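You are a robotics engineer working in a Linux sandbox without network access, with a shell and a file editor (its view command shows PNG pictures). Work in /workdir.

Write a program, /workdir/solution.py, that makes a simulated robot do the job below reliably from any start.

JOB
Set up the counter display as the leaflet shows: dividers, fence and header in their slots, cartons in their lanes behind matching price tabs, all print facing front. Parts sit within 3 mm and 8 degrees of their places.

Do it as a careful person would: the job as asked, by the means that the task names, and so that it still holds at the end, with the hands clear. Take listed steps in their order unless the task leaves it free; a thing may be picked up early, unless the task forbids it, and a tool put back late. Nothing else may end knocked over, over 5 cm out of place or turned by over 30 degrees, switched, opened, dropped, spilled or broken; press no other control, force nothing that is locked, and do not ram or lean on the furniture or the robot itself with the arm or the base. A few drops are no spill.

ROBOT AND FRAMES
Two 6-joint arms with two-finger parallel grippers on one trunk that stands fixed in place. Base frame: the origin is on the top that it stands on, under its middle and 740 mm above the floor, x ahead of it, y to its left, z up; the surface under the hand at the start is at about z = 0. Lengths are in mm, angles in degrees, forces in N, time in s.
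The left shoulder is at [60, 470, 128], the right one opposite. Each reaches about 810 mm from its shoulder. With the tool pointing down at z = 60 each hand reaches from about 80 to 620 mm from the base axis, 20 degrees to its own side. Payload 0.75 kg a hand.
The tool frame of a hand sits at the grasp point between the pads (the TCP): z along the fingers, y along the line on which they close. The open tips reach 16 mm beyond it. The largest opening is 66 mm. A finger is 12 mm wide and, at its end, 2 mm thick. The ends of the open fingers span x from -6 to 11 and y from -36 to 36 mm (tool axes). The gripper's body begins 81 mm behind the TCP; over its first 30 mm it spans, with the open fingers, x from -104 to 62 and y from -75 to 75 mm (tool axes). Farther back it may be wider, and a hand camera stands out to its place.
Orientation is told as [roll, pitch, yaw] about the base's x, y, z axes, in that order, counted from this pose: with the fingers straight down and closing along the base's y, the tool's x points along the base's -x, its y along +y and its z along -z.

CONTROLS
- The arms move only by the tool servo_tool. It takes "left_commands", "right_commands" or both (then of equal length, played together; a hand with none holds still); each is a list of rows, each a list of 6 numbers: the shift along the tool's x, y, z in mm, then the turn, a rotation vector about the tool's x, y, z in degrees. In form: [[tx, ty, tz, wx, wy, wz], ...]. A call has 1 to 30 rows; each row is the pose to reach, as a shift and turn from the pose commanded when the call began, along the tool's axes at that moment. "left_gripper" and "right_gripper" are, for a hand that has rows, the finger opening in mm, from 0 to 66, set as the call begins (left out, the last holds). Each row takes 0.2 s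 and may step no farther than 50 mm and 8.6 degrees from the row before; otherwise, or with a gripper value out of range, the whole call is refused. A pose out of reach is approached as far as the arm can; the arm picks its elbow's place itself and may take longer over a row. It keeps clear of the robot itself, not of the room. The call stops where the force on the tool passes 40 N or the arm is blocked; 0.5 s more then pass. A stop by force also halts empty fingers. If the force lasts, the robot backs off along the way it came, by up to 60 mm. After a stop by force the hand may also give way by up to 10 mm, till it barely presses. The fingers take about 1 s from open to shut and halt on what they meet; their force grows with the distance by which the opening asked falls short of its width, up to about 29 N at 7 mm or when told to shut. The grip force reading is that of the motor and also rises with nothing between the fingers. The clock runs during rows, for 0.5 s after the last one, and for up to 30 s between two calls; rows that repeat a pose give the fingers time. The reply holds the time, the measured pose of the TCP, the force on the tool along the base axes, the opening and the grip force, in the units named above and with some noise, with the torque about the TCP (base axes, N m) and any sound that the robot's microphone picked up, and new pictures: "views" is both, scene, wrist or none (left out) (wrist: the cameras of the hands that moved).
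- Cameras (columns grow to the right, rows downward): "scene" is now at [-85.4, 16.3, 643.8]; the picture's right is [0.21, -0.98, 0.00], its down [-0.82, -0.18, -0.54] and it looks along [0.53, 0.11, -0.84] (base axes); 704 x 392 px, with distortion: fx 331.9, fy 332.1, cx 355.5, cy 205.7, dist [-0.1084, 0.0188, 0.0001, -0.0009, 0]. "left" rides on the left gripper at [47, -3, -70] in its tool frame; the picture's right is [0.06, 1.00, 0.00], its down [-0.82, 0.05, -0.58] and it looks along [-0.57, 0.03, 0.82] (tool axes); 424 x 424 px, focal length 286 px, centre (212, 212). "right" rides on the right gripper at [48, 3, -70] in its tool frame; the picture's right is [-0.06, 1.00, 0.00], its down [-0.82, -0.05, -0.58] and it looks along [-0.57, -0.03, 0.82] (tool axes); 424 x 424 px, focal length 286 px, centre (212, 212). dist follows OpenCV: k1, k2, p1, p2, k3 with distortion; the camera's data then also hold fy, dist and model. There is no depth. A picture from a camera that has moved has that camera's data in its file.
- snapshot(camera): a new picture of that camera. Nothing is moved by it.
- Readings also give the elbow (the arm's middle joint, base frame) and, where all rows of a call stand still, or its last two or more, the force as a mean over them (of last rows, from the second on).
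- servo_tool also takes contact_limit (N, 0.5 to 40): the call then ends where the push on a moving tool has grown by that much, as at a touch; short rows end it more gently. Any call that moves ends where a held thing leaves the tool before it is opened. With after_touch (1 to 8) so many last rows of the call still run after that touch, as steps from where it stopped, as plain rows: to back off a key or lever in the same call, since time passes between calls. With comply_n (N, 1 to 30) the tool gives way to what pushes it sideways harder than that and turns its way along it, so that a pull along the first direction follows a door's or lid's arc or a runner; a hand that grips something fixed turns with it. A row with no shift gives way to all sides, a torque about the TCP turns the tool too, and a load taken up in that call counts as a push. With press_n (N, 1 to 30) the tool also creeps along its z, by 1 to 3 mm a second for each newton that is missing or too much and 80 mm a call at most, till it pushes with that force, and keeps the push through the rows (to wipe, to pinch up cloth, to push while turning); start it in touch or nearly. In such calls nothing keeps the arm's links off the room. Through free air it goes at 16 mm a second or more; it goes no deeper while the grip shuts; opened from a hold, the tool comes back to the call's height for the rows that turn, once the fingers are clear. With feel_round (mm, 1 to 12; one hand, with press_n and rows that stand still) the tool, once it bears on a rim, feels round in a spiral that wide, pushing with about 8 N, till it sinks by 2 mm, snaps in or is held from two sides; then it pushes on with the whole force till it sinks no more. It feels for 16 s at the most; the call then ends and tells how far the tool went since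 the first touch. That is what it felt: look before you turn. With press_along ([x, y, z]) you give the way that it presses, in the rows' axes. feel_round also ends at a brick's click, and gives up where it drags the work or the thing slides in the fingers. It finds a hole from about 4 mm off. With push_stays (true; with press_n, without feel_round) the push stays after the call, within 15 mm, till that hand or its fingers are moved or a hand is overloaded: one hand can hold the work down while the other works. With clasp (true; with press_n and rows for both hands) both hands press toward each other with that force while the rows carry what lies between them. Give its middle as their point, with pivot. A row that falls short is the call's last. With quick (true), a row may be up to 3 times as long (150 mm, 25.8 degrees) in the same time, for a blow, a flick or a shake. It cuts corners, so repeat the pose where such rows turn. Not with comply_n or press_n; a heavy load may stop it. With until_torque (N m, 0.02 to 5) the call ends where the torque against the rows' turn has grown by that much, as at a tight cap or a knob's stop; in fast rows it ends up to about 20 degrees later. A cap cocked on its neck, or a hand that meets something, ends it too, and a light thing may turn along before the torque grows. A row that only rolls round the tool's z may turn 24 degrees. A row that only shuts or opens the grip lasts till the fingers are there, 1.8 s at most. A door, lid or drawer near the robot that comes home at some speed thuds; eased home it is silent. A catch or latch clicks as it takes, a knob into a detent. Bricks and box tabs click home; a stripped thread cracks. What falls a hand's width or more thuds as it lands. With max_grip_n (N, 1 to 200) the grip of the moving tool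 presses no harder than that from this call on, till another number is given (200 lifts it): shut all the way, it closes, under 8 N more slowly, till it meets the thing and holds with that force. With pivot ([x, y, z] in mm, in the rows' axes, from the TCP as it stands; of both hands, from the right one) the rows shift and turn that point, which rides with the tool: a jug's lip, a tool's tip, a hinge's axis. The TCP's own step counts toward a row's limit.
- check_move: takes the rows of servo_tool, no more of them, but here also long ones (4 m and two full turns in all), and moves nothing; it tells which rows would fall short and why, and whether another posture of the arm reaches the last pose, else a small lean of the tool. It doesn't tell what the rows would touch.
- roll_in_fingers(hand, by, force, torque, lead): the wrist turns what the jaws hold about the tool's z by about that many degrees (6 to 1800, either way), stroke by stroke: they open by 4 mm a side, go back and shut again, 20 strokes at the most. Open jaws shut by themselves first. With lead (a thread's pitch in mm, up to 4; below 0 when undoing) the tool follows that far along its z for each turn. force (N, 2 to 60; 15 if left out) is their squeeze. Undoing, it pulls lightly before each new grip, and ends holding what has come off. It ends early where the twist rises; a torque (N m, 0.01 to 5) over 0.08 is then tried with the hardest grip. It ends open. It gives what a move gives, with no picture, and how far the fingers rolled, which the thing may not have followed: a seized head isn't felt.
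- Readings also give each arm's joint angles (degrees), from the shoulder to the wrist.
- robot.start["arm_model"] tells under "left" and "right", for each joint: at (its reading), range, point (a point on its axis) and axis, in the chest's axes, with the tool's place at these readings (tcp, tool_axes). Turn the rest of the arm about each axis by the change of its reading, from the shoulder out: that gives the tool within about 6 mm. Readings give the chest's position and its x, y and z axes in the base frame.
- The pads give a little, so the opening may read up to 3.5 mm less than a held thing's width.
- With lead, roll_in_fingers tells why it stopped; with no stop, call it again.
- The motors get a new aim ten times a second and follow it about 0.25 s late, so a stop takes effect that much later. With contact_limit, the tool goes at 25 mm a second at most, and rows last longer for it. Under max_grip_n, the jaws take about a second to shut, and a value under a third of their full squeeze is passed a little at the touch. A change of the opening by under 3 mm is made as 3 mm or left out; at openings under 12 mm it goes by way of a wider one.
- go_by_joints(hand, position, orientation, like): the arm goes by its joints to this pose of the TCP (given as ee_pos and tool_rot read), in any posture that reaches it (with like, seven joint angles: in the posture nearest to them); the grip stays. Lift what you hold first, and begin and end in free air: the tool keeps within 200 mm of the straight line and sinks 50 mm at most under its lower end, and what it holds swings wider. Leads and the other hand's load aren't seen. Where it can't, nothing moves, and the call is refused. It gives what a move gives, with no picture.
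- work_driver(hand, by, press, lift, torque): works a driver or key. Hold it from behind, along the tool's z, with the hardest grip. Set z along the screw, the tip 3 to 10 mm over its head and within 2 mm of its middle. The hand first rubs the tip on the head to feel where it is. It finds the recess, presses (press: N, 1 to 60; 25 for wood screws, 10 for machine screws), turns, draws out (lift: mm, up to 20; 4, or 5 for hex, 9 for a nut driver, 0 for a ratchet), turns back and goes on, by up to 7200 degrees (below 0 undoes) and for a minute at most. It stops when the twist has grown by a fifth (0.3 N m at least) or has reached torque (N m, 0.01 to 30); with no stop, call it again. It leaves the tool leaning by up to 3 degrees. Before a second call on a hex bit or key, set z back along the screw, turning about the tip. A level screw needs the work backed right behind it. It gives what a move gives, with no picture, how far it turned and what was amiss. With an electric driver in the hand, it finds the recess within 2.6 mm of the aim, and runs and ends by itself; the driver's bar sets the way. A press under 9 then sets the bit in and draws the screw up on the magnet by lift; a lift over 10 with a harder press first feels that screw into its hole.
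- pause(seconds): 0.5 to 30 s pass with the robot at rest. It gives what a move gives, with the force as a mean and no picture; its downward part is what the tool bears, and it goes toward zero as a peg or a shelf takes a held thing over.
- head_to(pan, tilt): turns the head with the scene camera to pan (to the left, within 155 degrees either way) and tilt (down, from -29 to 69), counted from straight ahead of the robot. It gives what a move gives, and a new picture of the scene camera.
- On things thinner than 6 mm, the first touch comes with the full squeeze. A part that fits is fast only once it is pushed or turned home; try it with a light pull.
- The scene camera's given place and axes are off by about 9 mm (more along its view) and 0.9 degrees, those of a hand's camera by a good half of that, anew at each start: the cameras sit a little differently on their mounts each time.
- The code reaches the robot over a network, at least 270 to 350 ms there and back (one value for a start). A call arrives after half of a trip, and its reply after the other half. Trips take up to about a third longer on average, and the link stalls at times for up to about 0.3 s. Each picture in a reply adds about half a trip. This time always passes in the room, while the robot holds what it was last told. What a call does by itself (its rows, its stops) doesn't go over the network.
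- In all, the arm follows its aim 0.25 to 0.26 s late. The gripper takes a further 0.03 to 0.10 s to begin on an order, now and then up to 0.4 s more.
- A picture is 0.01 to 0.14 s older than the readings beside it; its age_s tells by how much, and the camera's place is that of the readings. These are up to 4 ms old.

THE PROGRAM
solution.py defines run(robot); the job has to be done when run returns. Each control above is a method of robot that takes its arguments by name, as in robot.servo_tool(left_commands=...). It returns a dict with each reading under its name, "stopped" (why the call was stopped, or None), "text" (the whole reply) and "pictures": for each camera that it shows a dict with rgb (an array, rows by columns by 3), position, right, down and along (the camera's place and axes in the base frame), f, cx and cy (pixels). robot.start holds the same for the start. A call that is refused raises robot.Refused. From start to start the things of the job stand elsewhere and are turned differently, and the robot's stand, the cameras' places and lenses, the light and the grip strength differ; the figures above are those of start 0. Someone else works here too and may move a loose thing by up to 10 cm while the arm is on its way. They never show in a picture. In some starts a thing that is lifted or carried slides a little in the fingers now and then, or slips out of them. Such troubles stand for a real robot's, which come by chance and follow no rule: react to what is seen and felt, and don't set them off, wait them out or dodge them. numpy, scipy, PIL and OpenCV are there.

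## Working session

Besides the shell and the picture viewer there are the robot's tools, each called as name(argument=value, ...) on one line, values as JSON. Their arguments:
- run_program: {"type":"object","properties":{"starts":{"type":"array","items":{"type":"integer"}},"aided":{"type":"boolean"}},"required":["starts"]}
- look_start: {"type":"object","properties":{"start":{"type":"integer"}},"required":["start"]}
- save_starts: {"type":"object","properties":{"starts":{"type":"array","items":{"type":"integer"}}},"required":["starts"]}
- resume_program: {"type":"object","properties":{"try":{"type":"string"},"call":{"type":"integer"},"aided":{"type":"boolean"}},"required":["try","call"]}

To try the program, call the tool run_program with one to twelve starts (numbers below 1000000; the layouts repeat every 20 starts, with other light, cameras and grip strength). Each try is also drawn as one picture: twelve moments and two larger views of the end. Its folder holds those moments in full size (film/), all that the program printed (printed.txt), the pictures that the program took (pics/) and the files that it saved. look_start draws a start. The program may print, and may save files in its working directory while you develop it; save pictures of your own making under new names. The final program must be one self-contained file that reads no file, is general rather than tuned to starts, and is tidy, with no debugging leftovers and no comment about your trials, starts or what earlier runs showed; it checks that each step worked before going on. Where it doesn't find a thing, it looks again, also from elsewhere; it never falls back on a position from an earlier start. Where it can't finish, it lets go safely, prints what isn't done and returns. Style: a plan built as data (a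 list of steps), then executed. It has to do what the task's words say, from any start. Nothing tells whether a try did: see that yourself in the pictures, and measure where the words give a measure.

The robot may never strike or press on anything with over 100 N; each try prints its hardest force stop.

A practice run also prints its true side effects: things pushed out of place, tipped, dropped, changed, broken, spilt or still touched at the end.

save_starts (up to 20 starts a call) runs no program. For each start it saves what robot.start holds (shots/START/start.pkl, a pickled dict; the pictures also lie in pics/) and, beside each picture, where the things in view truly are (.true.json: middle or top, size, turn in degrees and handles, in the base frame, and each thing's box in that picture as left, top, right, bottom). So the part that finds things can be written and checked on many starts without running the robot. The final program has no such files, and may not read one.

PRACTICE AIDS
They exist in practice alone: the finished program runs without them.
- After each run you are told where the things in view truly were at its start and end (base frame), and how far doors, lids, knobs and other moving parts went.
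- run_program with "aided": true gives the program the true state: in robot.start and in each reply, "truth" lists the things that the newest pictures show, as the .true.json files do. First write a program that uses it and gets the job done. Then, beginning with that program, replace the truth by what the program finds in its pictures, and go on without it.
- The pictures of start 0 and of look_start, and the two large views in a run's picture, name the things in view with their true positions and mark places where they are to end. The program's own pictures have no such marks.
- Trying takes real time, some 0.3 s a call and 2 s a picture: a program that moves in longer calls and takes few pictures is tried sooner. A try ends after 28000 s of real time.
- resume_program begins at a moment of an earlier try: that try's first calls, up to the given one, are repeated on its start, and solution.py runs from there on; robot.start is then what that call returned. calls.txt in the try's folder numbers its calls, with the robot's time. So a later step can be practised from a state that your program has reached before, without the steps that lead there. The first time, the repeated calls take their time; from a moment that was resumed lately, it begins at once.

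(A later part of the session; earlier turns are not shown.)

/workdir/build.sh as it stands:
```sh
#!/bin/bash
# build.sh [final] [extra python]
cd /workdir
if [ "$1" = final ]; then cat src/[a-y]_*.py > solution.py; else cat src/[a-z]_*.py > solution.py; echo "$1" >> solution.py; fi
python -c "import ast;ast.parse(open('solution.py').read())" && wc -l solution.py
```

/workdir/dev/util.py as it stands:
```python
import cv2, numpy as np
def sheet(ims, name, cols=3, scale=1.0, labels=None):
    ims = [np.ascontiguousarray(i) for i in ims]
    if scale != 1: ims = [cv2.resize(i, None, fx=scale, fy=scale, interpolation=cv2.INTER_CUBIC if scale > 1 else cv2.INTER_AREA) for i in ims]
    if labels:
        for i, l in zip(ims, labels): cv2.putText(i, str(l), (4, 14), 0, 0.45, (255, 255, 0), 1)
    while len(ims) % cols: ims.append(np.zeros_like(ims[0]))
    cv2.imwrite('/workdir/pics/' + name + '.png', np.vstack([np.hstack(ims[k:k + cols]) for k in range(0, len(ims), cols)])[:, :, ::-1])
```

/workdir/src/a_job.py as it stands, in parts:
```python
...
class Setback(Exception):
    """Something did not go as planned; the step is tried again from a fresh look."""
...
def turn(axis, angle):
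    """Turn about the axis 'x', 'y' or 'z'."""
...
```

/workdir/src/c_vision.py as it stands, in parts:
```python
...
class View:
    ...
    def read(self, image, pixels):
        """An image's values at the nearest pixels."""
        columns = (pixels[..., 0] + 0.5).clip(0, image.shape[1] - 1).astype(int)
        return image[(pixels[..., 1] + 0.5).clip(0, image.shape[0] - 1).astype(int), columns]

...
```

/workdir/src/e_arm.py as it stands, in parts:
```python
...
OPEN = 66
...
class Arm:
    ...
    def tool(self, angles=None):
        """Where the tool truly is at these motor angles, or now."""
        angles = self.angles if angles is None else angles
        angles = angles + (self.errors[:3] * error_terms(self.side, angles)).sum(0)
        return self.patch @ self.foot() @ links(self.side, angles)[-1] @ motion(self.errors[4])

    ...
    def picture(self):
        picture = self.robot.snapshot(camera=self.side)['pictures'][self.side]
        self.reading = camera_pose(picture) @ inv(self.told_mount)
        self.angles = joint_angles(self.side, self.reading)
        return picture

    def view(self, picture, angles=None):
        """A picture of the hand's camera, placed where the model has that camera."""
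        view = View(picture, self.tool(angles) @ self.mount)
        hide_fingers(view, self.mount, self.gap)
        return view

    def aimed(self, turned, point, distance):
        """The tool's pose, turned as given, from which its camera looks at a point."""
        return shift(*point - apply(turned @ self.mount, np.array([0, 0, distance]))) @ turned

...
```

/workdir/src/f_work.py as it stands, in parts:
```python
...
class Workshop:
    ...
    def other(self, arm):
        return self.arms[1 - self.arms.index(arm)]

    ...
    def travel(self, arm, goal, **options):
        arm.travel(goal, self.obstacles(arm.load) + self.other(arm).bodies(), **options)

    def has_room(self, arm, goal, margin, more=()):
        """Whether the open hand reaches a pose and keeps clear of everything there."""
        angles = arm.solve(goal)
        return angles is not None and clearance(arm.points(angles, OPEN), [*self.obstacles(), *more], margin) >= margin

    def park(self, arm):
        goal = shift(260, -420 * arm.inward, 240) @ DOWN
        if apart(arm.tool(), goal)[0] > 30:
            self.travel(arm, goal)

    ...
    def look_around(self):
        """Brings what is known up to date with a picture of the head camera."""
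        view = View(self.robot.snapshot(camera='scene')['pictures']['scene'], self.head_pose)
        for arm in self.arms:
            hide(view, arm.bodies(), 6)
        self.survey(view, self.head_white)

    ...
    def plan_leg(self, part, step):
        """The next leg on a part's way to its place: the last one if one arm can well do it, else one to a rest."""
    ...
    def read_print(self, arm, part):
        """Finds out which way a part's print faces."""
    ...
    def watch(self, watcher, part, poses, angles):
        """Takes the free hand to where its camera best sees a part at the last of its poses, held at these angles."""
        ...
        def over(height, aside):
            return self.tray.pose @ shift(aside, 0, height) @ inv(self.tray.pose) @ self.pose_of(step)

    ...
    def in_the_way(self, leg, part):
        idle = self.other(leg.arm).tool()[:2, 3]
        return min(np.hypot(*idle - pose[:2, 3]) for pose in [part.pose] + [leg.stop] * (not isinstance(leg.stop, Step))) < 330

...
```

```bash
cd /workdir; cat src/f_work.py
```

```text
# ---------------------------------------------------------------------------------------------------------- work

# A leg carries a part with one arm and one grip (the tool's pose in the part's frame) to a stop: a step of the plan,
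# or the pose in which the part waits for its next leg.
Leg = namedtuple('Leg', 'arm grip stop cost')
SURVEY_ORDER = (HEADER, STRAWS, PEGS, LIGHTS, FENCE, DIVIDER, TEAL_TAB, PURPLE_TAB, ORANGE_TAB)
CARTON_GRIP = 6  # N
RELAY = 30  # the cost of a further leg
ROBOT_BOXES = [(-160, 45, -45, 45, 0, 700, 'black'), (-40, 140, 390, 550, 0, 160, 'black'),
               (-40, 140, -550, -390, 0, 160, 'black')]


def leaned(yaw, tilt):
    """The tool pointing down, turned by yaw, with its fingers swung by tilt away from its camera."""
    return turn('z', yaw) @ turn('y', -tilt) @ DOWN


def grips(part):
    """The ways to take an upright part by its top, each with the opening to come down with."""
    for yaw, tilt in itertools.product((90, -90) if part.thin else (0, 180), (0, 10, -10, 20, -20, 30, -30, 38, -38)):
        turned = leaned(yaw, tilt)
        tips = apply(turned, np.array([(-3, 0, 16), (9, 0, 16)]))
        middle = apply(turned, np.array([3, 0, 8]))
        yield shift(-middle[0], -middle[1], part.half[2] - part.kind.bite - tips[:, 2].min()) @ turned


def width_in(part, grip):
    return 2 * np.abs(grip[:3, 1]) @ part.half


def opening_for(part, grip):
    return min(OPEN, width_in(part, grip) + 16)


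class Workshop:
    """What is known of the room, and the work that the two arms do in it."""

    def __init__(self, robot):
        self.robot = robot
        self.arms = [Arm(robot, side) for side in ('left', 'right')]
        somewhere = shift(330, 0, FLOOR)
        self.tray, self.board, self.table, self.leaflet = (
            Body(boxes, somewhere) for boxes in (tray_boxes(), BOARD_BOXES, TABLE_BOXES, LEAFLET_BOXES))
        self.trunk = Body(ROBOT_BOXES, np.eye(4))
        self.racks, self.loose, self.placed = [], [], {}
        self.head_pose, self.head_white = None, None

    def other(self, arm):
        return self.arms[1 - self.arms.index(arm)]

    def things(self):
        return [self.table, self.board, self.tray, *self.racks, *self.loose, *self.placed.values()]

    def obstacles(self, but=None):
        return [body for body in self.things() if body is not but] + [self.leaflet, self.trunk]

    def scene(self, arm):
        """All that an arm's camera may see."""
        return self.things() + self.other(arm).bodies()

    def ground(self, point):
        """Height of what lies under a point; None outside the work area."""
        x, y, _ = apply(inv(self.tray.pose), point)
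        if not (-330 < x < BOARD[1] + 45 and -600 < y < 600):
            return None
        if -112 < x < 92 and abs(y) < 108:
            return FLOOR
        return MAT if BOARD[0] < x < BOARD[1] and BOARD[2] < y < BOARD[3] else 0

    def pose_of(self, stop):
        if not isinstance(stop, Step):
            return stop
        return self.tray.pose @ shift(stop.x, stop.y, stop.kind.size[2] / 2) @ turn('z', stop.yaw)

    def move_tray(self, change):
        """Takes note that the tray has slid, with all that stands in it."""
        x, y, _, _, _, yaw = six(inv(self.tray.pose) @ change @ self.tray.pose)
        change = self.tray.pose @ shift(x, y, 0) @ turn('z', yaw) @ inv(self.tray.pose)
        for body in [self.tray, *self.placed.values()]:
            body.pose = motion(six(change @ body.pose))

    def travel(self, arm, goal, **options):
        arm.travel(goal, self.obstacles(arm.load) + self.other(arm).bodies(), **options)

    def has_room(self, arm, goal, margin, more=()):
        """Whether the open hand reaches a pose and keeps clear of everything there."""
        angles = arm.solve(goal)
        return angles is not None and clearance(arm.points(angles, OPEN), [*self.obstacles(), *more], margin) >= margin

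    def park(self, arm):
        goal = shift(260, -420 * arm.inward, 240) @ DOWN
        if apart(arm.tool(), goal)[0] > 30:
            self.travel(arm, goal)

    # Getting to know the room

    def prepare(self):
        for arm in self.arms:
            high = arm.raised(arm.angles, max(240, arm.reading[2, 3]))
            arm.move([high, arm.solve(shift(260, -420 * arm.inward, 240) @ DOWN)], 40, ease=True,
                     **{arm.side + '_gripper': OPEN})
        self.find_tray()
        self.look_around()
        for arm in self.arms:
            self.calibrate(arm)
            self.park(arm)

    def find_tray(self):
        x, _, z = self.robot.start['pictures']['scene']['position']
        tilt = np.degrees(np.arctan2(z, 330 - x))
        furniture = [self.table, self.board, self.tray]
        for pan, more in ((0, 0), (0, 8), (20, 0), (-20, 0)):
            picture = self.robot.head_to(pan=pan, tilt=float(min(tilt + more, 68)))['pictures']['scene']
            view, middle = View(picture, camera_pose(picture)), shift(330, 0, FLOOR)
            for body in furniture:
                body.pose = middle
            move = search([view], lambda seen: seen.edges(furniture, [self.tray], 4), middle,
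                          ((200, 6), (280, 6), 0, 0, 0, (24, 4)))
            for body in furniture + [self.leaflet]:
                body.pose = move @ middle
            if fit_camera(view, furniture, [self.tray], view.pose, (9, 9, 12, 1, 1, 1)).share > 0.6:
                self.head_pose, self.head_white = view.pose, self.white_in(view)
                return
        raise Setback('the tray was not found')

    def white_in(self, view):
        return np.median(view.read(view.image, view.project(apply(self.tray.pose, grid((45, 5), (70, 5), 0)))[0]), 0)

    def look_around(self):
        """Brings what is known up to date with a picture of the head camera."""
        view = View(self.robot.snapshot(camera='scene')['pictures']['scene'], self.head_pose)
        for arm in self.arms:
            hide(view, arm.bodies(), 6)
        self.survey(view, self.head_white)

    def lacking(self, kind):
        known = self.loose + list(self.placed.values())
        return sum(step.kind is kind for step in PLAN) - sum(part.kind is kind for part in known)

    def forget(self, part):
        self.loose.remove(part)
        if part.rack:
            self.racks.remove(part.rack)

    def survey(self, view, white):
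        """Forgets the loose parts that a view shows to be gone, and adds those that it shows and aren't known."""
        masks = colour_masks(view, white)
        for part in list(self.loose):
            if part.kind is not DIVIDER and absence(view, masks, self.things(), part) > 0.35:
                self.forget(part)
        mat = np.array([(x, y, MAT - FLOOR) for x in BOARD[:2] for y in BOARD[2:]]) * (0.98, 0.98, 1)
        masks['white'] &= outline(view, apply(self.board.pose, mat))
        masks['white'] &= ~outline(view, apply(self.tray.pose, self.tray.shell), 2)
        for kind in SURVEY_ORDER:
            if self.lacking(kind) <= 0 or (max(kind.size) < 50 and view.pose is self.head_pose):
                continue
            known = self.loose + list(self.placed.values())
            for _, part in find_parts(view, masks, kind, known, self.ground, [np.eye(4)])[:self.lacking(kind)]:
                if kind is DIVIDER and part.pose[1, 0] < 0:
                    part.pose = part.pose @ turn('z', 180)
                self.loose.append(part)
                fit_body(part, [view], self.things(), part.pose, (5, 5, 0.01, 0.01, 0.01, 6))
                if part.thin:
                    part.rack = Body(rack_boxes(part), part.pose)
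                    self.racks.append(part.rack)

    def calibrate(self, arm):
        """Learns an arm's errors from pictures of the tray taken in many postures."""
        postures = ((60, 0, 0, 250), (90, 15, 0, 220), (115, 0, 10, 230), (75, -18, 0, 210), (45, 28, 0, 230),
                    (30, 0, -15, 200), (0, 12, -20, 230), (-20, -5, -10, 220), (55, 5, 20, 190))
        shots = []
        for yaw, tilt, roll, distance in postures:
            turned = turn('z', yaw * arm.inward) @ turn('x', -roll * arm.inward) @ leaned(0, tilt)
            for aside in (25, 60, 95):
                goal = arm.aimed(turned, apply(self.tray.pose, np.array([-10, -aside * arm.inward, 0])), distance)
                if self.has_room(arm, goal, 35):
                    self.travel(arm, goal, margin=35)
                    shots.append((arm.picture(), arm.angles))
                    break
        arm.mount = fit_mount([picture for picture, _ in shots], arm.gap, arm.mount)
        for picture, angles in shots + shots:
            if any(angles is sighting[0] for sighting in arm.sightings):
                continue
            view = arm.view(picture, angles)
            wide = 4 if arm.sightings else 12
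            ranges = (0, 0, (2 * wide, wide), (wide, 0.65), (wide, 0.65), (0.7 * wide, 2.7))
            fit = fit_camera(view, self.things(), [self.tray], view.pose @ inv(arm.mount), (20, 20, 20, 6, 6, 6), ranges)
            if fit.share > 0.5:
                arm.learn(angles, view.pose @ inv(arm.mount), fit.information)
                arm.white = self.white_in(view) if arm.white is None else arm.white
        if len(arm.sightings) < 3:
            raise Setback(f'the {arm.side} camera could not make out the tray')

    def sight(self, arm):
        """A view of an arm's camera near the tray; it corrects the arm's model or, at rest, the tray's pose."""
        view = arm.view(arm.picture())
        hide(view, self.other(arm).bodies(), 2)
        expected = view.pose
        fit = fit_camera(view, self.things(), [self.tray], arm.tool(), (1.2, 1.2, 1.2, 0.3, 0.3, 0.3))
        if fit.share < 0.5 or fit.count < 25:
            view.pose = expected
        elif np.abs(arm.angles - arm.sightings[-1][0]).max() < 0.1:
            view.pose = expected
            tray = Body(tray_boxes(), self.tray.pose)
            bodies = [tray if body is self.tray else body for body in self.things()]
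            fit_body(tray, [view], bodies, tray.pose, (1, 1, 0.01, 0.01, 0.01, 0.5))
            self.move_tray(tray.pose @ inv(self.tray.pose))
        else:
            arm.learn(arm.angles, view.pose @ inv(arm.mount), fit.information)
        return view

    # Planning

    def effort(self, arm, part, grip, pose, rise):
        """How awkward it is to have the part at a pose with a grip and to lift it from there; inf if impossible."""
        low, high = arm.solve(pose @ grip), arm.solve(up(pose @ grip, rise))
        if low is None or high is None:
            return np.inf
        room = clearance(arm.points(low, min(OPEN, width_in(part, grip) + 10)), self.obstacles(part), 10)
        if room < 0.5:
            return np.inf
        return 2 * (10 - room) + 0.8 * max(0, 55 - high[2]) + 0.3 * max(0, abs(low[5]) - 110) + 0.3 * max(0, low[2] - 135)

    def best_leg(self, part, start, stop):
        legs = []
        for arm, grip in itertools.product(self.arms, grips(part)):
            cost = 0.3 * np.degrees(np.arccos(np.clip(-grip[2, 2], -1, 1)))
            cost += self.effort(arm, part, grip, self.pose_of(stop), 60)
            if cost < np.inf:
                legs.append(Leg(arm, grip, stop, cost + self.effort(arm, part, grip, start, 50)))
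        return min((leg for leg in legs if leg.cost < np.inf), key=lambda leg: leg.cost, default=None)

    def rests(self, part):
        """Where a part can wait between two legs: the free slots that fit it, or spots near to both arms."""
        if part.thin:
            return [step for step in PLAN if step.kind.size == part.kind.size and step not in self.placed]
        others = [body for body in self.obstacles(part) if body not in (self.table, self.board)]
        rests = []
        for spot in sorted(grid((180, 10), (120, 30), 0) + (290, 0, 0), key=lambda p: np.hypot(p[0], abs(p[1]) + 470)):
            heights = {self.ground(spot + corner * 1.25) for corner in part.corners}
            if heights in ({0}, {MAT}) and spot[0] > 120 and len(rests) < 12:
                pose = shift(*spot[:2], heights.pop() + part.half[2])
                if clearance(apply(pose, part.shell), others, 20) >= 20:
                    rests.append(pose)
        return rests[::2]

    def plan_leg(self, part, step):
        """The next leg on a part's way to its place: the last one if one arm can well do it, else one to a rest."""
        direct = self.best_leg(part, part.pose, step)
        options = [direct] if direct else []
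        for rest in self.rests(part) if not direct or direct.cost > RELAY else []:
            onward = rest is not step and self.best_leg(part, self.pose_of(rest), step)
            leg = onward and self.best_leg(part, part.pose, rest)
            if leg and apart(self.pose_of(rest), part.pose)[0] > 10:
                options.append(leg._replace(cost=leg.cost + onward.cost + RELAY))
        return min(options, key=lambda leg: leg.cost, default=None)

    # Taking a part

    def look_at(self, arm, part, turned):
        """Goes to where a camera has a good view of a part, and corrects the part's pose by it."""
        top = part.pose[:3, 3] + (0, 0, max(part.height() - 12, 0))
        nearest = max(150, 1.15 * max(part.kind.size[:2]))
        for distance in nearest + np.array([0, 20, 40, 70, 100, -20]):
            goal = arm.aimed(turned, top, distance)
            if self.has_room(arm, goal, 20):
                break
        else:
            raise Setback(f'no view of the {part.kind.name}')
        self.travel(arm, goal, **{arm.side + '_gripper': OPEN})
        view = arm.view(arm.picture())
        spin = (3, 1) if max(part.kind.size) > 100 else (24, 4)
        fit = fit_body(part, [view], self.scene(arm), part.pose, (10, 10, 0.5, 0.5, 0.5, 10),
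                       ((12, 1.2), (12, 1.2), 0, 0, 0, spin))
        self.confirm(part, fit)
        return view

    def confirm(self, part, fit):
        if fit.share < 0.4 or fit.count < 15:
            self.forget(part)
            raise Setback(f'the {part.kind.name} is not where it was')
        if part.rack:
            part.rack.pose = part.pose

    def read_print(self, arm, part):
        """Finds out which way a part's print faces."""
        for yaw in sorted((0, 180), key=lambda yaw: -(part.pose @ turn('z', yaw))[0, 0]):
            view = self.look_at(arm, part, turn_of(part.pose @ leaned(yaw, 0)))
            side = print_side(view, colour_masks(view, arm.white), self.scene(arm), part)
            if side:
                part.pose, part.faced = part.pose @ turn('z', 90 - 90 * side), True
                return
        raise Setback(f"the {part.kind.name}'s print could not be made out")

    def pick(self, part, leg):
        arm, grip = leg.arm, leg.grip
        self.look_at(arm, part, turn_of(part.pose @ grip))
        above = part.kind.bite + 14
        self.travel(arm, up(part.pose @ grip, above), **{arm.side + '_gripper': max(opening_for(part, grip), 40)})
        view = arm.view(arm.picture())
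        self.confirm(part, fit_body(part, [view], self.scene(arm), part.pose, (1, 1, 0.3, 0.3, 0.3, 0.5)))
        if arm.gap > opening_for(part, grip) + 3:
            arm.set_gap(opening_for(part, grip))
        arm.glide(up(part.pose @ grip, above - 8))
        arm.settle(part.pose @ grip, 0.9)
        arm.grip = inv(part.pose) @ arm.tool()
        arm.set_gap(0, 200 if part.thin else CARTON_GRIP, rows=1 if part.thin else 8)
        if not -5 < arm.gap - width_in(part, grip) < 3:
            raise Setback(f'the fingers did not close on the {part.kind.name}')
        # The pads turn and centre the part between them.
        held = six(inv(grip) @ arm.grip) * (1, 0, 1, 0, 1, 0)
        arm.load, arm.grip, part.rack = part, grip @ motion(held), None
        arm.glide(up(arm.tool(), 30), free=False)

    # Putting it in its place

    def watch(self, watcher, part, poses, angles):
        """Takes the free hand to where its camera best sees a part at the last of its poses, held at these angles."""
        worker = self.other(watcher)
        ghosts = [Part(part.kind, pose) for pose in poses]
        busy = ghosts + [body for q in angles for body in worker.bodies(q)]
        bodies = [body for body in self.things() if body is not part] + [ghosts[-1]] + worker.bodies(angles[-1])
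        point = 0.7 * poses[-1][:3, 3] + 0.3 * self.tray.pose[:3, 3]
        best = (0, None)
        for yaw, tilt, distance in itertools.product((10, 30, 50, 70), (5, 20, 35), (220, 260, 310, 370)):
            goal = watcher.aimed(leaned(yaw * watcher.inward, tilt), point, distance)
            q = watcher.solve(goal)
            if q is None or clearance(watcher.points(q, OPEN), self.obstacles(part) + busy, 25) < 25 or goal[2, 3] < 100:
                continue
            view = watcher.view(self.robot.start['pictures'][watcher.side], q)
            edges = view.edges(bodies, [ghosts[-1]], 3.5)
            slopes = view.slopes(edges, poses[-1])
            spread = inv(slopes.T @ slopes + np.eye(6)).diagonal()
            merit = 1 / (spread @ (1, 1, 0.3, *np.radians(part.half[[2, 2, 1]]) ** 2))
            best = max(best, (merit, goal), key=lambda option: option[0])
        if best[1] is None:
            raise Setback(f'no view of the place of the {part.kind.name}')
        self.travel(watcher, best[1], **{watcher.side + '_gripper': OPEN})

    def measure(self, arm, cameras):
        """Corrects the pose of the part in an arm's fingers."""
        part, views = arm.load, [self.sight(camera) for camera in cameras]
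        part.pose = arm.tool() @ inv(arm.grip)
        bodies = self.things()
        expected = part.pose
        fit = fit_body(part, views, bodies, arm.tool(), (4, 0.7, 3, 0.4, 3, 0.4))
        if fit.share < 0.6:
            near, part.pose = part.pose, expected
            wide = fit_body(part, views, bodies, arm.tool(), (10, 0.7, 10, 0.4, 10, 0.4),
                            ((16, 1.3), 0, (16, 1.3), 0, (24, 1.5), 0))
            if wide.share < fit.share + 0.12:
                part.pose = near if fit.share > 0.3 else expected
        arm.grip = inv(part.pose) @ arm.tool()

    def foot_heights(self, part):
        """Heights of a part's four lower corners over the tray's floor."""
        return np.sort(apply(inv(self.tray.pose) @ part.pose, part.corners)[:, 2])[:4]

    def insert(self, arm, step):
        part, watcher = arm.load, self.other(arm)

        def over(height, aside):
            return self.tray.pose @ shift(aside, 0, height) @ inv(self.tray.pose) @ self.pose_of(step)

        rim, aside = step.gates[0]
        poses = [over(85, aside), over(0, 0), over(rim + 6, aside)]
        angles = [arm.raised(arm.solve(over(0, 0) @ arm.grip), (pose @ arm.grip)[2, 3]) for pose in poses]
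        self.watch(watcher, part, poses, angles)
        self.travel(arm, over(rim + 16, aside) @ arm.grip)
        arm.glide(over(rim + 8, aside) @ arm.grip)
        self.measure(arm, [arm, watcher])
        for rim, aside in step.gates:
            for attempt in range(8):
                arm.settle(over(rim + 3, aside) @ arm.grip, 0.8, 3)
                arm.feel(over(rim - 6, aside) @ arm.grip, min(2 + 0.5 * attempt, 3.5))
                self.measure(arm, [watcher])
                if self.foot_heights(part).max() < rim - 1.5:
                    break
                arm.glide(up(arm.tool(), rim + 5 - self.foot_heights(part).min()), free=False)
                self.measure(arm, [arm, watcher])
            else:
                raise Setback(f'the {part.kind.name} would not go in')
        arm.glide(over(-1.5, 0) @ arm.grip, 1.5, free=False)

    def set_down(self, arm, target):
        self.travel(arm, up(target, 20) @ arm.grip)
        arm.glide(up(target, 6) @ arm.grip)
        arm.glide(up(target, -2) @ arm.grip, 1.5, free=False)

    def let_go(self, arm):
        part = arm.load
        arm.load = None
        arm.set_gap(min(OPEN, width_in(part, arm.grip) + 12), rows=2)
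        arm.glide(up(arm.tool(), part.kind.bite + 20), 6, free=False)

    def in_place(self, arm, part, step):
        """Measures a part that stands free in the tray, and tells whether it is at its place."""
        views = [self.sight(camera) for camera in (self.other(arm), arm)]
        part.pose = place = self.pose_of(step)
        fit = fit_body(part, views, self.things(), place, (2, 2, 2, 2, 2, 2))
        self.confirm(part, fit)
        distance, angle = apart(part.pose, place)
        return distance < (3.5 if part.thin else 2.2) and angle < 6

    def carry(self, step):
        """Carries a part one leg toward the step's place; tells whether it is there."""
        self.look_around()
        place = self.pose_of(step)
        parts = sorted((part for part in self.loose if part.kind is step.kind), key=lambda p: apart(p.pose, place)[0])
        if not parts:
            self.hunt(step.kind)
            return False
        part, leg = next(((part, leg) for part in parts for leg in [self.plan_leg(part, step)] if leg), (None, None))
        if not leg:
            raise Setback(f'no way to grip a {step.kind.name}')
        if self.in_the_way(leg, part):
            self.park(self.other(leg.arm))
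        if not part.faced:
            self.read_print(leg.arm, part)
            return False
        self.pick(part, leg)
        if not isinstance(leg.stop, Step):
            self.set_down(leg.arm, leg.stop)
            self.let_go(leg.arm)
            return False
        self.insert(leg.arm, leg.stop)
        self.let_go(leg.arm)
        if not self.in_place(leg.arm, part, leg.stop):
            raise Setback(f'the {step.kind.name} is off its place')
        if leg.stop is step:
            self.loose.remove(part)
            self.placed[step] = part
        return leg.stop is step

    def in_the_way(self, leg, part):
        idle = self.other(leg.arm).tool()[:2, 3]
        return min(np.hypot(*idle - pose[:2, 3]) for pose in [part.pose] + [leg.stop] * (not isinstance(leg.stop, Step))) < 330

    def hunt(self, kind):
        """Looks for a part that is not known: with the head, then with the hands from above."""
        for arm in self.arms:
            self.park(arm)
        self.look_around()
        for arm, x, y in [(arm, x, y) for arm in self.arms for x, y in ((-50, 260), (90, 260), (-150, 80))]:
            if any(part.kind is kind for part in self.loose):
                return
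            goal = arm.aimed(leaned(0, -10), apply(self.tray.pose, np.array([x, -y * arm.inward, 0])), 300)
            if self.has_room(arm, goal, 20):
                self.park(self.other(arm))
                self.travel(arm, goal, **{arm.side + '_gripper': OPEN})
                self.survey(arm.view(arm.picture()), arm.white)
        raise Setback(f'no {kind.name} was found')

    def recover(self):
        for arm in self.arms:
            if arm.load:
                self.let_go(arm)

    def do(self, step):
        for _ in range(6):
            try:
                if self.carry(step):
                    return True
            except Setback as setback:
                print(f'{step.kind.name}: {setback}')
                if any(arm.load for arm in self.arms) or 'no way' in str(setback):
                    return False
                self.recover()
        return False


def run(robot):
    shop = Workshop(robot)
    shop.prepare()
    for step in PLAN:
        if not shop.do(step):
            print('Not done:', step)
            break
    for arm in shop.arms:
        shop.park(arm)
```

```bash
cd /workdir; cat src/z_dev.py; cat dev/dry.py; cat dev/tr; cat dev/fits.py; cat dev/multi.py; cat dev/lib.py
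```

```text
# ======== development tail ========
import pickle as _pk, time as _time, copy as _copy, os as _os, sys as _sys, traceback as _tb
np.set_printoptions(precision=2, suppress=True, linewidth=200)
_S = dict(n=0, t=0.0, shop=None, k=0, cpu=_time.process_time())
_log = open('trace.txt', 'w', buffering=1)
def _say(*a): print('[%d %.0fs]' % (_S['n'], _S['t']), *a, file=_log)
class _Proxy:
    def __init__(s, r): s._r = r; s.start = r.start; s.Refused = r.Refused
    def __getattr__(s, name):
        def f(**kw):
            r = getattr(s._r, name)(**kw); _S['n'] += 1; _S['t'] = r.get('time_s', _S['t'])
            extra = {k: v for k, v in r.items() if not k.startswith(('left', 'right', 'chest', 'head', 'time', 'text', 'pictures', 'truth')) and v}
            extra.pop('stops so far', 0)
            if extra: _say('REPLY', extra)
            if 'time_s' in r: _S['last'] = r
            return r
        return f
def _light(b): return dict(low=b.low, high=b.high, colours=b.colours, pose=b.pose.copy(), kind=getattr(b, 'kind', None) and b.kind.name)
def _dump(tag, views, bodies, target, before, args):
    _S['k'] += 1; _os.makedirs('fits', exist_ok=True)
    _pk.dump(dict(tag=tag, n=_S['n'], views=[dict(pose=v.pose, focal=v.focal, centre=v.centre, free=np.packbits(v.free), png=cv2.imencode('.png', v.image.clip(0, 255).round().astype(np.uint8))[1]) for v in views],
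                  bodies=[_light(b) for b in bodies], target=[bodies.index(b) for b in target], before=before, args=args), open('fits/%03d.pkl' % _S['k'], 'wb'))
    return _S['k']
_fb, _fc = fit_body, fit_camera
def fit_body(body, views, bodies, frame, sigma, ranges=None):
    T = body.pose; f = _fb(body, views, bodies, frame, sigma, ranges); who = _sys._getframe(1).f_code.co_name
    k = _dump(who, views, bodies, [body], T, (frame, sigma, ranges))
    _say('  #%d body' % k, who, body.kind.name if isinstance(body, Part) else 'tray', '%.2f %d' % f[:2], 'moved', six(inv(frame) @ body.pose @ inv(T) @ frame), 'at', six(inv(_S['shop'].tray.pose) @ body.pose) if isinstance(body, Part) else six(body.pose)); return f
def fit_camera(view, bodies, wanted, frame, sigma, ranges=None):
    T = view.pose; f = _fc(view, bodies, wanted, frame, sigma, ranges); who = _sys._getframe(1).f_code.co_name
    k = _dump(who, [view], bodies, wanted, T, (frame, sigma, ranges))
    _say('  #%d cam' % k, who, '%.2f %d' % f[:2], six(inv(frame) @ view.pose @ inv(T) @ frame)); return f
def _wrap(cls, name, after):
    old = getattr(cls, name)
    def new(self, *a, **k):
        r = old(self, *a, **k); after(self, r, *a, **k); return r
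    setattr(cls, name, new)
def _off(arm, goal): return np.r_[(arm.tool() - goal)[:3, 3], six(arm.tool() @ inv(goal))[3:]]
def _force(arm): return np.array(_S['last'][arm.side + '_ft_force'])
_wrap(Arm, 'settle', lambda s, r, goal, *a, **k: _say('  settle', s.side, _off(s, goal)))
_wrap(Arm, 'feel', lambda s, r, goal, *a, **k: _say('  feel', s.side, _off(s, goal), 'F', _force(s)))
_wrap(Arm, 'glide', lambda s, r, goal, *a, **k: k.get('free', True) or _say('  glide', s.side, _off(s, goal), 'F', _force(s)))
_wrap(Arm, 'set_gap', lambda s, r, *a, **k: _say('  gap', s.side, a, s.gap, _S['last'][s.side + '_grip_force']))
_wrap(Workshop, 'calibrate', lambda s, r, arm: _say('calibrated', arm.side, len(arm.sightings), arm.errors.round(2).tolist(), 'slack', arm.slack))
_wrap(Workshop, 'plan_leg', lambda s, r, part, step: _say('LEG', part.kind.name, r and (r.arm.side, 'final' if r.stop is step else s.pose_of(r.stop)[:3, 3], round(r.cost), 'yaw %.0f tilt %.0f' % (np.degrees(np.arctan2(-r.grip[0, 1], r.grip[1, 1])), np.degrees(np.arcsin(r.grip[2, 0])))), 'cpu %.0f' % (_time.process_time() - _S['cpu'])))
_wrap(Workshop, '__init__', lambda s, r, robot: _S.update(shop=s))
_si = Setback.__init__
def _plain(o, seen):
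    if isinstance(o, (Body, Arm, Workshop)):
        if id(o) not in seen:
            seen[id(o)] = d = {'_class': type(o).__name__}
            d.update({k: _plain(v, seen) for k, v in o.__dict__.items() if k not in ('robot', 'rims', 'shell')})
        return seen[id(o)]
    if isinstance(o, Step): return ('Step', PLAN.index(o))
    if isinstance(o, Kind): return ('Kind', o.name)
    if isinstance(o, (list, tuple)): return (list if isinstance(o, list) else tuple)(_plain(x, seen) for x in o)
    if isinstance(o, dict): return {_plain(k, seen): _plain(v, seen) for k, v in o.items()}
    return o
def _save(name): _pk.dump(_plain(_S['shop'], {}), open(name, 'wb'))
def _setback(s, *a): _si(s, *a); _say('SETBACK', *a); _save('shop%d.pkl' % _S['n'])
_wrap(Workshop, 'forget', lambda s, r, part: _say('FORGET', part.kind.name, part.pose[:3, 3], _sys._getframe(2).f_code.co_name))
_ps = print_side
def print_side(*a):
    r = _ps(*a); _say('  print side', r); return r
_wrap(Workshop, 'look_around', lambda s, r: _save('shop%d.pkl' % _S['n']))
Setback.__init__ = _setback
_run = run
def run(robot):
    t = _time.time()
    try: _run(_Proxy(robot))
    finally:
        print('cpu %.0f real %.0f' % (_time.process_time() - _S['cpu'], _time.time() - t))
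        _pk.dump(dict(tray=_S['shop'].tray.pose, arms=[(a.side, a.sightings, a.errors, a.mount) for a in _S['shop'].arms]), open('state.pkl', 'wb'))
from fits import *
G = globals(); import lib; L = lib.__dict__
OFF = lambda s: {0:(0,0),9:(0,0),12:(50,-100),13:(50,0),17:(50,0)}.get(s % 20,(50,-50))
class Fake:
    class Refused(Exception): pass
def make(s):
    d, parts = shot(s % 20); r = Fake(); r.start = d
    w = Workshop(r); off = OFF(s)
    for b in (w.tray,w.board,w.table,w.leaflet): b.pose = shift(295.3+off[0],5+off[1],FLOOR)
    parts.append(Part(LIGHTS, shift(340+off[0],174+off[1],41)))
    w.loose = parts
    for p in parts:
        p.faced = True
        if p.thin: p.rack = Body(rack_boxes(p), p.pose); w.racks.append(p.rack)
    return w
LOG = []
def send(self, poses, **o):
    if self.side + '_gripper' in o: self.gap = o[self.side + '_gripper']
    for p in poses[::2] + poses[-1:]:
        self.aim = self.reading = p; self.angles = joint_angles(self.side, p)
        if self.load: self.load.pose = self.tool() @ inv(self.grip)
        if W.other(self): LOG.append(clearance(self.points(self.angles, self.gap, self.load, self.grip), W.other(self).bodies(), 30))
    W.rows += len(poses) + 4
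Arm.send = send
def set_gap(self, gap, force=200, rows=1): self.gap = gap or W.width
Arm.set_gap = set_gap
Arm.picture = lambda self: self.robot.start['pictures'][self.side]
L['PLAY'] = np.zeros(6)
L['fit_body'] = lambda *a, **k: Fit(1, 100, np.eye(6))
Workshop.look_around = lambda self: None
Workshop.sight = lambda self, arm: None
Workshop.survey = lambda self, *a: None
def wrap(cls, name, before=None, after=None):
    old = getattr(cls, name)
    def new(self, *a, **k):
        if before: before(self, *a, **k)
        r = old(self, *a, **k)
        if after: after(self, r, *a, **k)
        return r
    setattr(cls, name, new)
def gd(g): return 'y%.0f t%.0f' % (np.degrees(np.arctan2(-g[0, 1], g[1, 1])), np.degrees(np.arcsin(g[2, 0])))
def on_pick(w, part, leg):
    w.width = width_in(part, leg.grip)
    print('\n  %s %s %s c%.0f %s' % (part.kind.name, leg.arm.side[0], gd(leg.grip), leg.cost, '' if isinstance(leg.stop, Step) else leg.stop[:2, 3].round()), end='')
wrap(Workshop, 'pick', on_pick)
wrap(Workshop, 'watch', after=lambda w, r, a, *k: print(' | watch', a.tool()[:3, 3].round(), gd(a.tool()), end=''))
if __name__ == '__main__':
  for s in map(int, sys.argv[1:]):
    W = make(s); W.rows = 0; LOG.clear(); t = time.time(); print('\nlayout', s, end='')
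    for a in W.arms: a.send([shift(260, -420 * a.inward, 240) @ DOWN])
    for step in PLAN:
        if not W.do(step): print('FAILED', step.kind.name); break
    print('\n  arm-arm %.0f rows %d cpu %.0f' % (min(LOG), W.rows, time.time() - t))
#!/bin/bash
# tr RUN.START  -> compact trace
r=${1%.*}; s=${1#*.}
grep -v 'calibrat\|  gap ' /workdir/runs/$(printf %03d $r)_start$s/trace.txt | sed 's/  */ /g; s/\[ /[/g; s/ \]/]/g; s/\(\.[0-9]\)[0-9]\([] ]\)/\1\2/g' | cut -c1-${2:-150}
from lib import *
def run_dir(r): return glob.glob("/workdir/runs/%03d_start%s" % (int(str(r).split(".")[0]), (str(r).split(".") + ["*"])[1]))[0]
OLD = {(150,146,130):'table',(62,80,106):'mat',(160,122,75):'wood',(215,215,208):'white',(86,90,92):'grey',(48,48,46):'black'}
OLD = {k: COLOURS[v] for k, v in OLD.items()}
def tags(r): return [(int(m[0]), m[1], m[2]) for m in __import__('re').findall(r'#(\d+) (?:cam|body) (\w+) (.*)', open(run_dir(r) + '/trace.txt').read())]
def pics(r, side, n=99):
    out = []
    for f in sorted(glob.glob(run_dir(r) + f'/pics/*_{side}.json'))[1:n + 1]:
        p = json.load(open(f)); p['rgb'] = cv2.imread(f[:-4] + 'png')[..., ::-1]; out.append(p)
    return out
def load_fit(r, k):
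    d = pickle.load(open(f'{run_dir(r)}/fits/{k:03d}.pkl', 'rb'))
    views = []
    for v in d['views']:
        V = View.__new__(View); V.pose, V.focal, V.centre = v['pose'], v['focal'], v['centre']
        V.image = cv2.imdecode(v['png'], 1).astype(np.float32); V.free = np.unpackbits(v['free'])[:V.image[..., 0].size].reshape(V.image.shape[:2]); views.append(V)
    bodies = []
    for b in d['bodies']:
        if b['kind']: B = Part([k for k in SURVEY_ORDER if k.name == b['kind']][0], b['pose'])
        else:
            B = Body.__new__(Body); B.low, B.high, B.colours, B.pose = b['low'], b['high'], np.array([OLD.get(tuple(c), c) for c in b['colours']], float), b['pose']
        bodies.append(B)
    return d, views, bodies, [bodies[i] for i in d['target']]
def load_shop(r, n):
    seen = {}
    def build(o):
        if isinstance(o, dict) and '_class' in o:
            if id(o) not in seen:
                cls = globals()[o['_class']]; seen[id(o)] = x = cls.__new__(cls)
                x.__dict__.update({k: build(v) for k, v in o.items() if k != '_class'})
            return seen[id(o)]
        if isinstance(o, tuple) and len(o) == 2 and isinstance(o[0], str) and o[0] == 'Step': return PLAN[o[1]]
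        if isinstance(o, tuple) and len(o) == 2 and isinstance(o[0], str) and o[0] == 'Kind': return [k for k in SURVEY_ORDER if k.name == o[1]][0]
        if isinstance(o, (list, tuple)): return type(o)(build(x) for x in o)
        if isinstance(o, dict): return {build(k): build(v) for k, v in o.items()}
        return o
    w = build(pickle.load(open(f'{run_dir(r)}/shop{n}.pkl', 'rb'))); w.robot = type('R', (), dict(start=shot(0)[0]))
    return w
from fits import *
ims=[];labs=[]
opts = dict(a.split('=') for a in sys.argv[1:] if '=' in a)
for a in [a for a in sys.argv[1:] if '=' not in a]:
    r,ks=a.split(':')
    for k in ks.split(','):
        d,views,bodies,tg=load_fit(r,int(k.rstrip('ab')))
        for v in (views[:1] if k[-1]=='a' else views[1:] if k[-1]=='b' else views):
            ims.append(draw(v, bodies, bodies[1:] if opts.get('all') else tg, int(opts.get('s', 1)), float(opts.get('step', 7)))); labs.append(f"{r} #{k} {d['tag']}")
H = max(i.shape[0] for i in ims); W = max(i.shape[1] for i in ims)
ims = [np.pad(i, ((0, H - i.shape[0]), (0, W - i.shape[1]), (0, 0))) for i in ims]
sheet(ims, 'f', int(opts.get('c', 4)), float(opts.get('z', 1)), labs)
import glob, pickle, sys, time, json, copy
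exec(compile(''.join(open(f).read() for f in sorted(glob.glob('/workdir/src/[a-y]_*.py'))), 'main', 'exec'))
sys.path.insert(0, '/workdir/dev')
from util import sheet
np.set_printoptions(precision=2, suppress=True, linewidth=200)
def draw(v, bodies, wanted=None, scale=2, step=3):
    E = v.edges(bodies, wanted or bodies, step)
    im = cv2.resize(np.clip((v.image.clip(0) / 255.) ** 0.75 * 255 * np.where(v.free, 1, 0.6)[..., None], 0, 255).astype(np.uint8), None, fx=scale, fy=scale, interpolation=cv2.INTER_CUBIC)
    for u in E.pixels: cv2.circle(im, tuple((((u + 0.5) * scale - 0.5) * 8).round().astype(int)), 5, (0, 255, 0), -1, cv2.LINE_AA, 3)
    return im
NAMED={'lane divider':DIVIDER,'front fence':FENCE,'header panel':HEADER,'orange price tab':ORANGE_TAB,'teal price tab':TEAL_TAB,'purple price tab':PURPLE_TAB,'peg carton':PEGS,'straw carton':STRAWS,'tea light carton':LIGHTS}
def true_parts(things):
    return [Part(NAMED[t['name']], shift(*t['centre']) @ turn('z', t['yaw'] + 90)) for t in things if t['name'] in NAMED]
def shot(s):
    d = pickle.load(open(f'/workdir/shots/{s}/start.pkl', 'rb'))
    return d, true_parts(json.load(open(f'/workdir/shots/{s}/pics/000_scene.true.json'))['things'])
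```

View /workdir/start0/pics/000_scene.png

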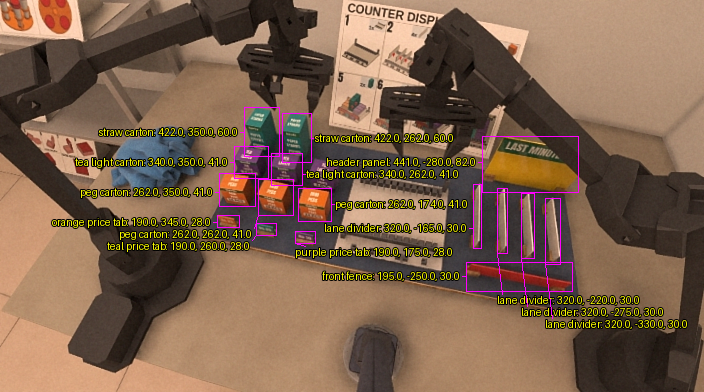

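```bash
cd /workdir; python - <<'E'
s=open('src/f_work.py').read()
old=s[s.index("        for distance in nearest + np.array([0, 20, 40, 70, 100, -20]):"):s.index("        self.travel(arm, goal, **{arm.side + '_gripper': OPEN})\n        view = arm.view(arm.picture())\n        spin")]
new='''        goals = (arm.aimed(turned @ turn('y', -lean), top, nearest + more)
                 for lean in (0, -12, 12, -24, 24, -36) for more in (0, 20, 40, 70, 100, -20))
        goal = next((goal for goal in goals if self.has_room(arm, goal, 20)), None)
        if goal is None:
            raise Setback(f'no view of the {part.kind.name}')
'''
s=s.replace(old,new)
open('src/f_work.py','w').write(s)
E
cd dev; timeout 550 python dry.py 1 0 2>&1 | tail -70
```

```text
layout 1
  divider r y90 t30 c9  | watch [255. 230. 207.] y-70 t-20
  divider r y-90 t-20 c6  | watch [255. 188. 207.] y-70 t-20
  divider r y-90 t-20 c6  | watch [274. 111. 172.] y-70 t-20
  divider r y-90 t-20 c7  | watch [283.  51. 103.] y-70 t-35
  fence r y90 t-0 c12  | watch [146. 113. 124.] y-50 t-35
  purple tab l y-90 t-20 c33  | watch [  66. -190.  204.] y30 t-20
  teal tab l y-90 t-10 c26  | watch [  66. -153.  204.] y30 t-20
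  orange tab l y-90 t-0 c20  | watch [  36. -133.  138.] y30 t-35
  tea light carton l y-0 t-0 c40 [130.   0.]
  tea light carton r y-0 t-0 c10  | watch [259.  41. 126.] y-50 t-35tea light carton: no clear way for the right arm
FAILED tea light carton

  arm-arm -27 rows 1682 cpu 13

layout 0
  divider r y90 t38 c21  | watch [215. 260. 120.] y-70 t-35
  divider r y90 t20 c6  | watch [206. 238. 206.] y-70 t-20
  divider r y-90 t-20 c6  | watch [225. 161. 172.] y-70 t-20
  divider r y-90 t-20 c8  | watch [233. 101. 103.] y-70 t-35
  fence r y90 t-0 c11  | watch [ 96. 163. 124.] y-50 t-35
  purple tab l y-90 t-0 c22  | watch [  35. -132.  117.] y30 t-35
  teal tab l y-90 t-0 c21  | watch [  65. -169.  204.] y50 t-20
  orange tab l y-90 t10 c39  | watch [  65. -133.  204.] y50 t-20
  tea light carton l y180 t38 c23  | watch [ 178. -190.  143.] y50 t-35
  tea light carton l y180 t30 c20  | watch [ 150. -190.  143.] y50 t-35
  tea light carton l y-0 t-20 c20  | watch [ 184. -229.  143.] y70 t-35
  peg carton l y-0 t-0 c10  | watch [209. -82. 126.] y50 t-35
  peg carton l y-0 t-0 c10  | watch [181. -82. 126.] y50 t-35
  peg carton l y-0 t-0 c11  | watch [ 202. -112.  126.] y70 t-35
  straw carton l y-0 t-20 c6  | watch [ 243. -167.  208.] y70 t-20
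  straw carton l y-0 t-0 c0  | watch [ 146. -133.  208.] y50 t-20
  header r y90 t-30 c9  | watch [291. 158. 157.] y-70 t-35
  arm-arm 8 rows 3345 cpu 18
```

```bash
cd /workdir/dev; python - <<'E'
import json
OFF = lambda s: {0:(0,0),9:(0,0),12:(50,-100),13:(50,0),17:(50,0)}.get(s % 20,(50,-50))
for s in range(20):
    t=json.load(open(f'/workdir/shots/{s}/pics/000_scene.true.json'))['things']
    o=OFF(s)
    print(s,' '.join('%s(%d,%d,%d)'%(x['name'][:3],x['centre'][0]-o[0],x['centre'][1]-o[1],x['yaw']+90) for x in t if 'carton' in x['name']), {round(x['yaw']) for x in t if 'carton' not in x['name']})
E
```

```text
0 peg(262,350,3) peg(262,262,-2) peg(262,174,1) str(422,350,-2) str(422,262,1) tea(340,350,1) tea(340,262,3) {0, -90}
1 peg(262,350,3) peg(262,262,-2) peg(262,174,1) str(422,350,-2) str(422,262,1) tea(340,350,1) tea(340,262,3) {0, -90}
2 peg(262,350,3) peg(262,262,-2) peg(262,174,1) str(422,350,-2) str(422,262,1) tea(340,350,1) tea(340,262,3) {0, -90}
3 peg(262,350,3) peg(262,262,-2) peg(242,171,214) str(422,350,-2) str(422,262,1) tea(340,350,1) tea(340,262,3) {0, -90}
4 peg(260,359,177) peg(262,262,-2) peg(262,174,1) str(422,350,-2) str(422,262,1) tea(340,350,1) tea(340,262,3) {0, -90}
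5 peg(262,350,3) peg(262,262,-2) peg(251,176,119) str(422,350,-2) str(422,262,1) tea(340,350,1) tea(340,262,3) {0, -90}
6 peg(262,350,3) peg(262,262,-2) peg(262,174,1) str(422,350,-2) str(422,262,1) tea(340,350,1) tea(340,262,3) {0, -90}
7 peg(262,350,3) peg(262,262,-2) peg(262,174,1) str(422,350,-2) str(422,262,1) tea(340,350,1) tea(340,262,3) {0, -90}
8 peg(262,350,3) peg(262,262,-2) peg(262,174,1) str(422,350,-2) str(422,262,1) tea(340,350,1) tea(340,262,3) {0, -90}
9 peg(262,350,3) peg(262,262,-2) peg(262,174,1) str(422,350,-2) str(422,262,1) tea(340,350,1) tea(345,254,17) {0, -90}
10 peg(262,350,3) peg(262,262,-2) peg(262,174,1) str(422,350,-2) str(422,262,1) tea(340,350,1) tea(340,262,3) {0, -90}
11 peg(255,361,97) peg(262,262,-2) peg(262,174,1) str(422,350,-2) str(422,262,1) tea(340,350,1) tea(340,262,3) {0, -90}
12 peg(268,359,185) peg(257,276,100) peg(262,174,1) str(422,350,-2) str(422,262,1) tea(340,350,1) tea(340,262,3) {0, -90}
13 peg(262,350,3) peg(262,262,-2) peg(262,174,1) str(422,350,-2) str(422,262,1) tea(332,365,183) tea(340,262,3) {0, -90}
14 peg(262,350,3) peg(262,262,-2) peg(243,163,-71) str(422,350,-2) str(422,262,1) tea(340,350,1) tea(340,262,3) {0, -90}
15 peg(262,350,3) peg(262,262,-2) peg(262,174,1) str(422,350,-2) str(422,262,1) tea(340,350,1) tea(340,262,3) {0, -90}
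16 peg(262,350,3) peg(262,262,-2) peg(248,189,194) str(422,350,-2) str(422,262,1) tea(340,350,1) tea(340,262,3) {0, -90}
17 peg(262,350,3) peg(262,262,-2) peg(262,174,1) str(422,350,-2) str(422,262,1) tea(340,350,1) tea(340,262,3) {0, -90}
18 peg(257,339,-80) peg(262,262,-2) peg(262,174,1) str(422,350,-2) str(422,262,1) tea(340,350,1) tea(340,262,3) {0, -90}
19 peg(262,350,3) peg(262,262,-2) peg(262,174,1) str(422,350,-2) str(422,262,1) tea(340,350,1) tea(340,262,3) {0, -90}
```

```bash
cd /workdir; python - <<'E'
s=open('src/f_work.py').read()
def rep(a,b):
    global s
    assert s.count(a)==1,(s.count(a),a)
    s=s.replace(a,b)
rep('''        """Brings what is known up to date with a picture of the head camera."""
''','''        """Clears the head camera's view, and brings what is known up to date with its picture."""
        for arm in sorted(self.arms, key=lambda arm: arm.tool()[1, 3] * arm.inward):
            self.park(arm)
''')
rep('''        self.watch(watcher, part, poses, angles)
        self.travel(arm, over(rim + 16, aside) @ arm.grip)
''','''        self.travel(arm, over(rim + 16, aside) @ arm.grip)
        self.watch(watcher, part, poses, angles)
''')
rep('''        if self.in_the_way(leg, part):
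            self.park(self.other(leg.arm))
        if not part.faced:
            self.read_print(leg.arm, part)
            return False
''','''        if not part.faced:
            self.read_print(leg.arm, part)
            leg = self.plan_leg(part, step)
            if not leg:
                raise Setback(f'no way to grip the {step.kind.name}')
            self.park(self.other(leg.arm))
''')
a=s.index("    def in_the_way"); b=s.index("    def hunt")
s=s[:a]+s[b:]
rep('''        for arm in self.arms:
            self.park(arm)
        self.look_around()
        for arm, x, y in''','''        for arm, x, y in''')
rep('''"""Looks for a part that is not known: with the head, then with the hands from above."""''','''"""Looks from above with the hands for a part that the head doesn't see."""''')
rep("key=lambda p: np.hypot(p[0], abs(p[1]) + 470)):","key=lambda p: np.hypot(p[0] - 170, 2 * p[1])):")
rep("        raise Setback(f'no {kind.name} was found')","        if not any(part.kind is kind for part in self.loose):\n            raise Setback(f'no {kind.name} was found')")
open('src/f_work.py','w').write(s)
s=open('dev/dry.py').read()
rep("Workshop.look_around = lambda self: None","Workshop.look_around = lambda self: [self.park(a) for a in sorted(self.arms, key=lambda arm: arm.tool()[1, 3] * arm.inward)]")
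open('dev/dry.py','w').write(s)
E
cd dev; timeout 550 python dry.py 1 12 2>&1 | tail -70
```

```text
layout 1
  divider r y90 t30 c9  | watch [255. 230. 207.] y-70 t-20
  divider r y-90 t-20 c6  | watch [255. 188. 207.] y-70 t-20
  divider r y-90 t-20 c6  | watch [274. 111. 172.] y-70 t-20
  divider r y-90 t-20 c7  | watch [283.  51. 103.] y-70 t-35
  fence r y90 t-0 c12  | watch [146. 113. 124.] y-50 t-35
  purple tab l y-90 t-20 c33  | watch [  66. -190.  204.] y30 t-20
  teal tab l y-90 t-10 c26  | watch [  66. -153.  204.] y30 t-20
  orange tab l y-90 t-0 c20  | watch [  36. -133.  138.] y30 t-35
  tea light carton l y-0 t-0 c40 [170.   0.]
  tea light carton r y-0 t-0 c10  | watch [259.  41. 126.] y-50 t-35
  tea light carton l y-0 t-0 c40 [170.   0.]
  tea light carton r y-0 t-0 c10  | watch [279.  72. 126.] y-70 t-35
  tea light carton l y-0 t-0 c40 [170.   0.]
  tea light carton r y-0 t-0 c10  | watch [251.  72. 126.] y-70 t-35
  peg carton l y-0 t-20 c18  | watch [ 259. -130.  126.] y50 t-35
  peg carton l y-0 t-10 c14  | watch [ 280. -161.  126.] y70 t-35
  peg carton l y-0 t-0 c11  | watch [ 251. -161.  126.] y70 t-35
  straw carton l y180 t38 c20  | watch [ 292. -216.  208.] y70 t-20
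  straw carton l y-0 t-38 c13  | watch [ 179. -202.  156.] y50 t-35
  header r y90 t-30 c9  | watch [340. 108. 158.] y-70 t-35
  arm-arm 20 rows 4468 cpu 27

layout 12
  divider r y-90 t-10 c5  | watch [256. 180. 206.] y-70 t-20
  divider r y-90 t-10 c5  | watch [256. 138. 206.] y-70 t-20
  divider r y-90 t-10 c5  | watch [274.  61. 172.] y-70 t-20
  divider r y-90 t-10 c5  | watch [283.   0. 102.] y-70 t-35
  fence r y90 t-0 c14  | watch [187. 154. 144.] y-70 t-35
  purple tab r y90 t-10 c28  | watch [193.  65. 117.] y-70 t-35
  teal tab l y-90 t-20 c39  | watch [ 108. -178.  259.] y30 t-5
  orange tab l y-90 t-10 c26  | watch [  65. -166.  204.] y30 t-20
  tea light carton l y-0 t-0 c40 [170.   0.]
  tea light carton r y-0 t-0 c10  | watch [259.  -9. 125.] y-50 t-35
  tea light carton l y-0 t-0 c40 [170.   0.]
  tea light carton r y-0 t-0 c10  | watch [279.  21. 125.] y-70 t-35
  tea light carton l y-0 t-0 c40 [170.   0.]
  tea light carton r y-0 t-0 c10  | watch [251.  21. 125.] y-70 t-35
  peg carton l y180 t38 c27  | watch [ 259. -181.  126.] y50 t-35
  peg carton l y180 t38 c23  | watch [ 279. -211.  126.] y70 t-35
  peg carton l y180 t10 c27  | watch [ 251. -211.  126.] y70 t-35
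  straw carton l y-0 t-0 c30 [160.   0.]
  straw carton r y-0 t-0 c0  | watch [238.  42. 208.] y-50 t-20
  straw carton l y-0 t-0 c30 [160.   0.]
  straw carton r y-0 t-0 c0  | watch [195.  42. 208.] y-50 t-20
  header r y90 t-20 c6  | watch [340.  58. 157.] y-70 t-35
  arm-arm 23 rows 4737 cpu 30
```

```bash
cd /workdir; ./build.sh ""
```

```text
1414 solution.py
```

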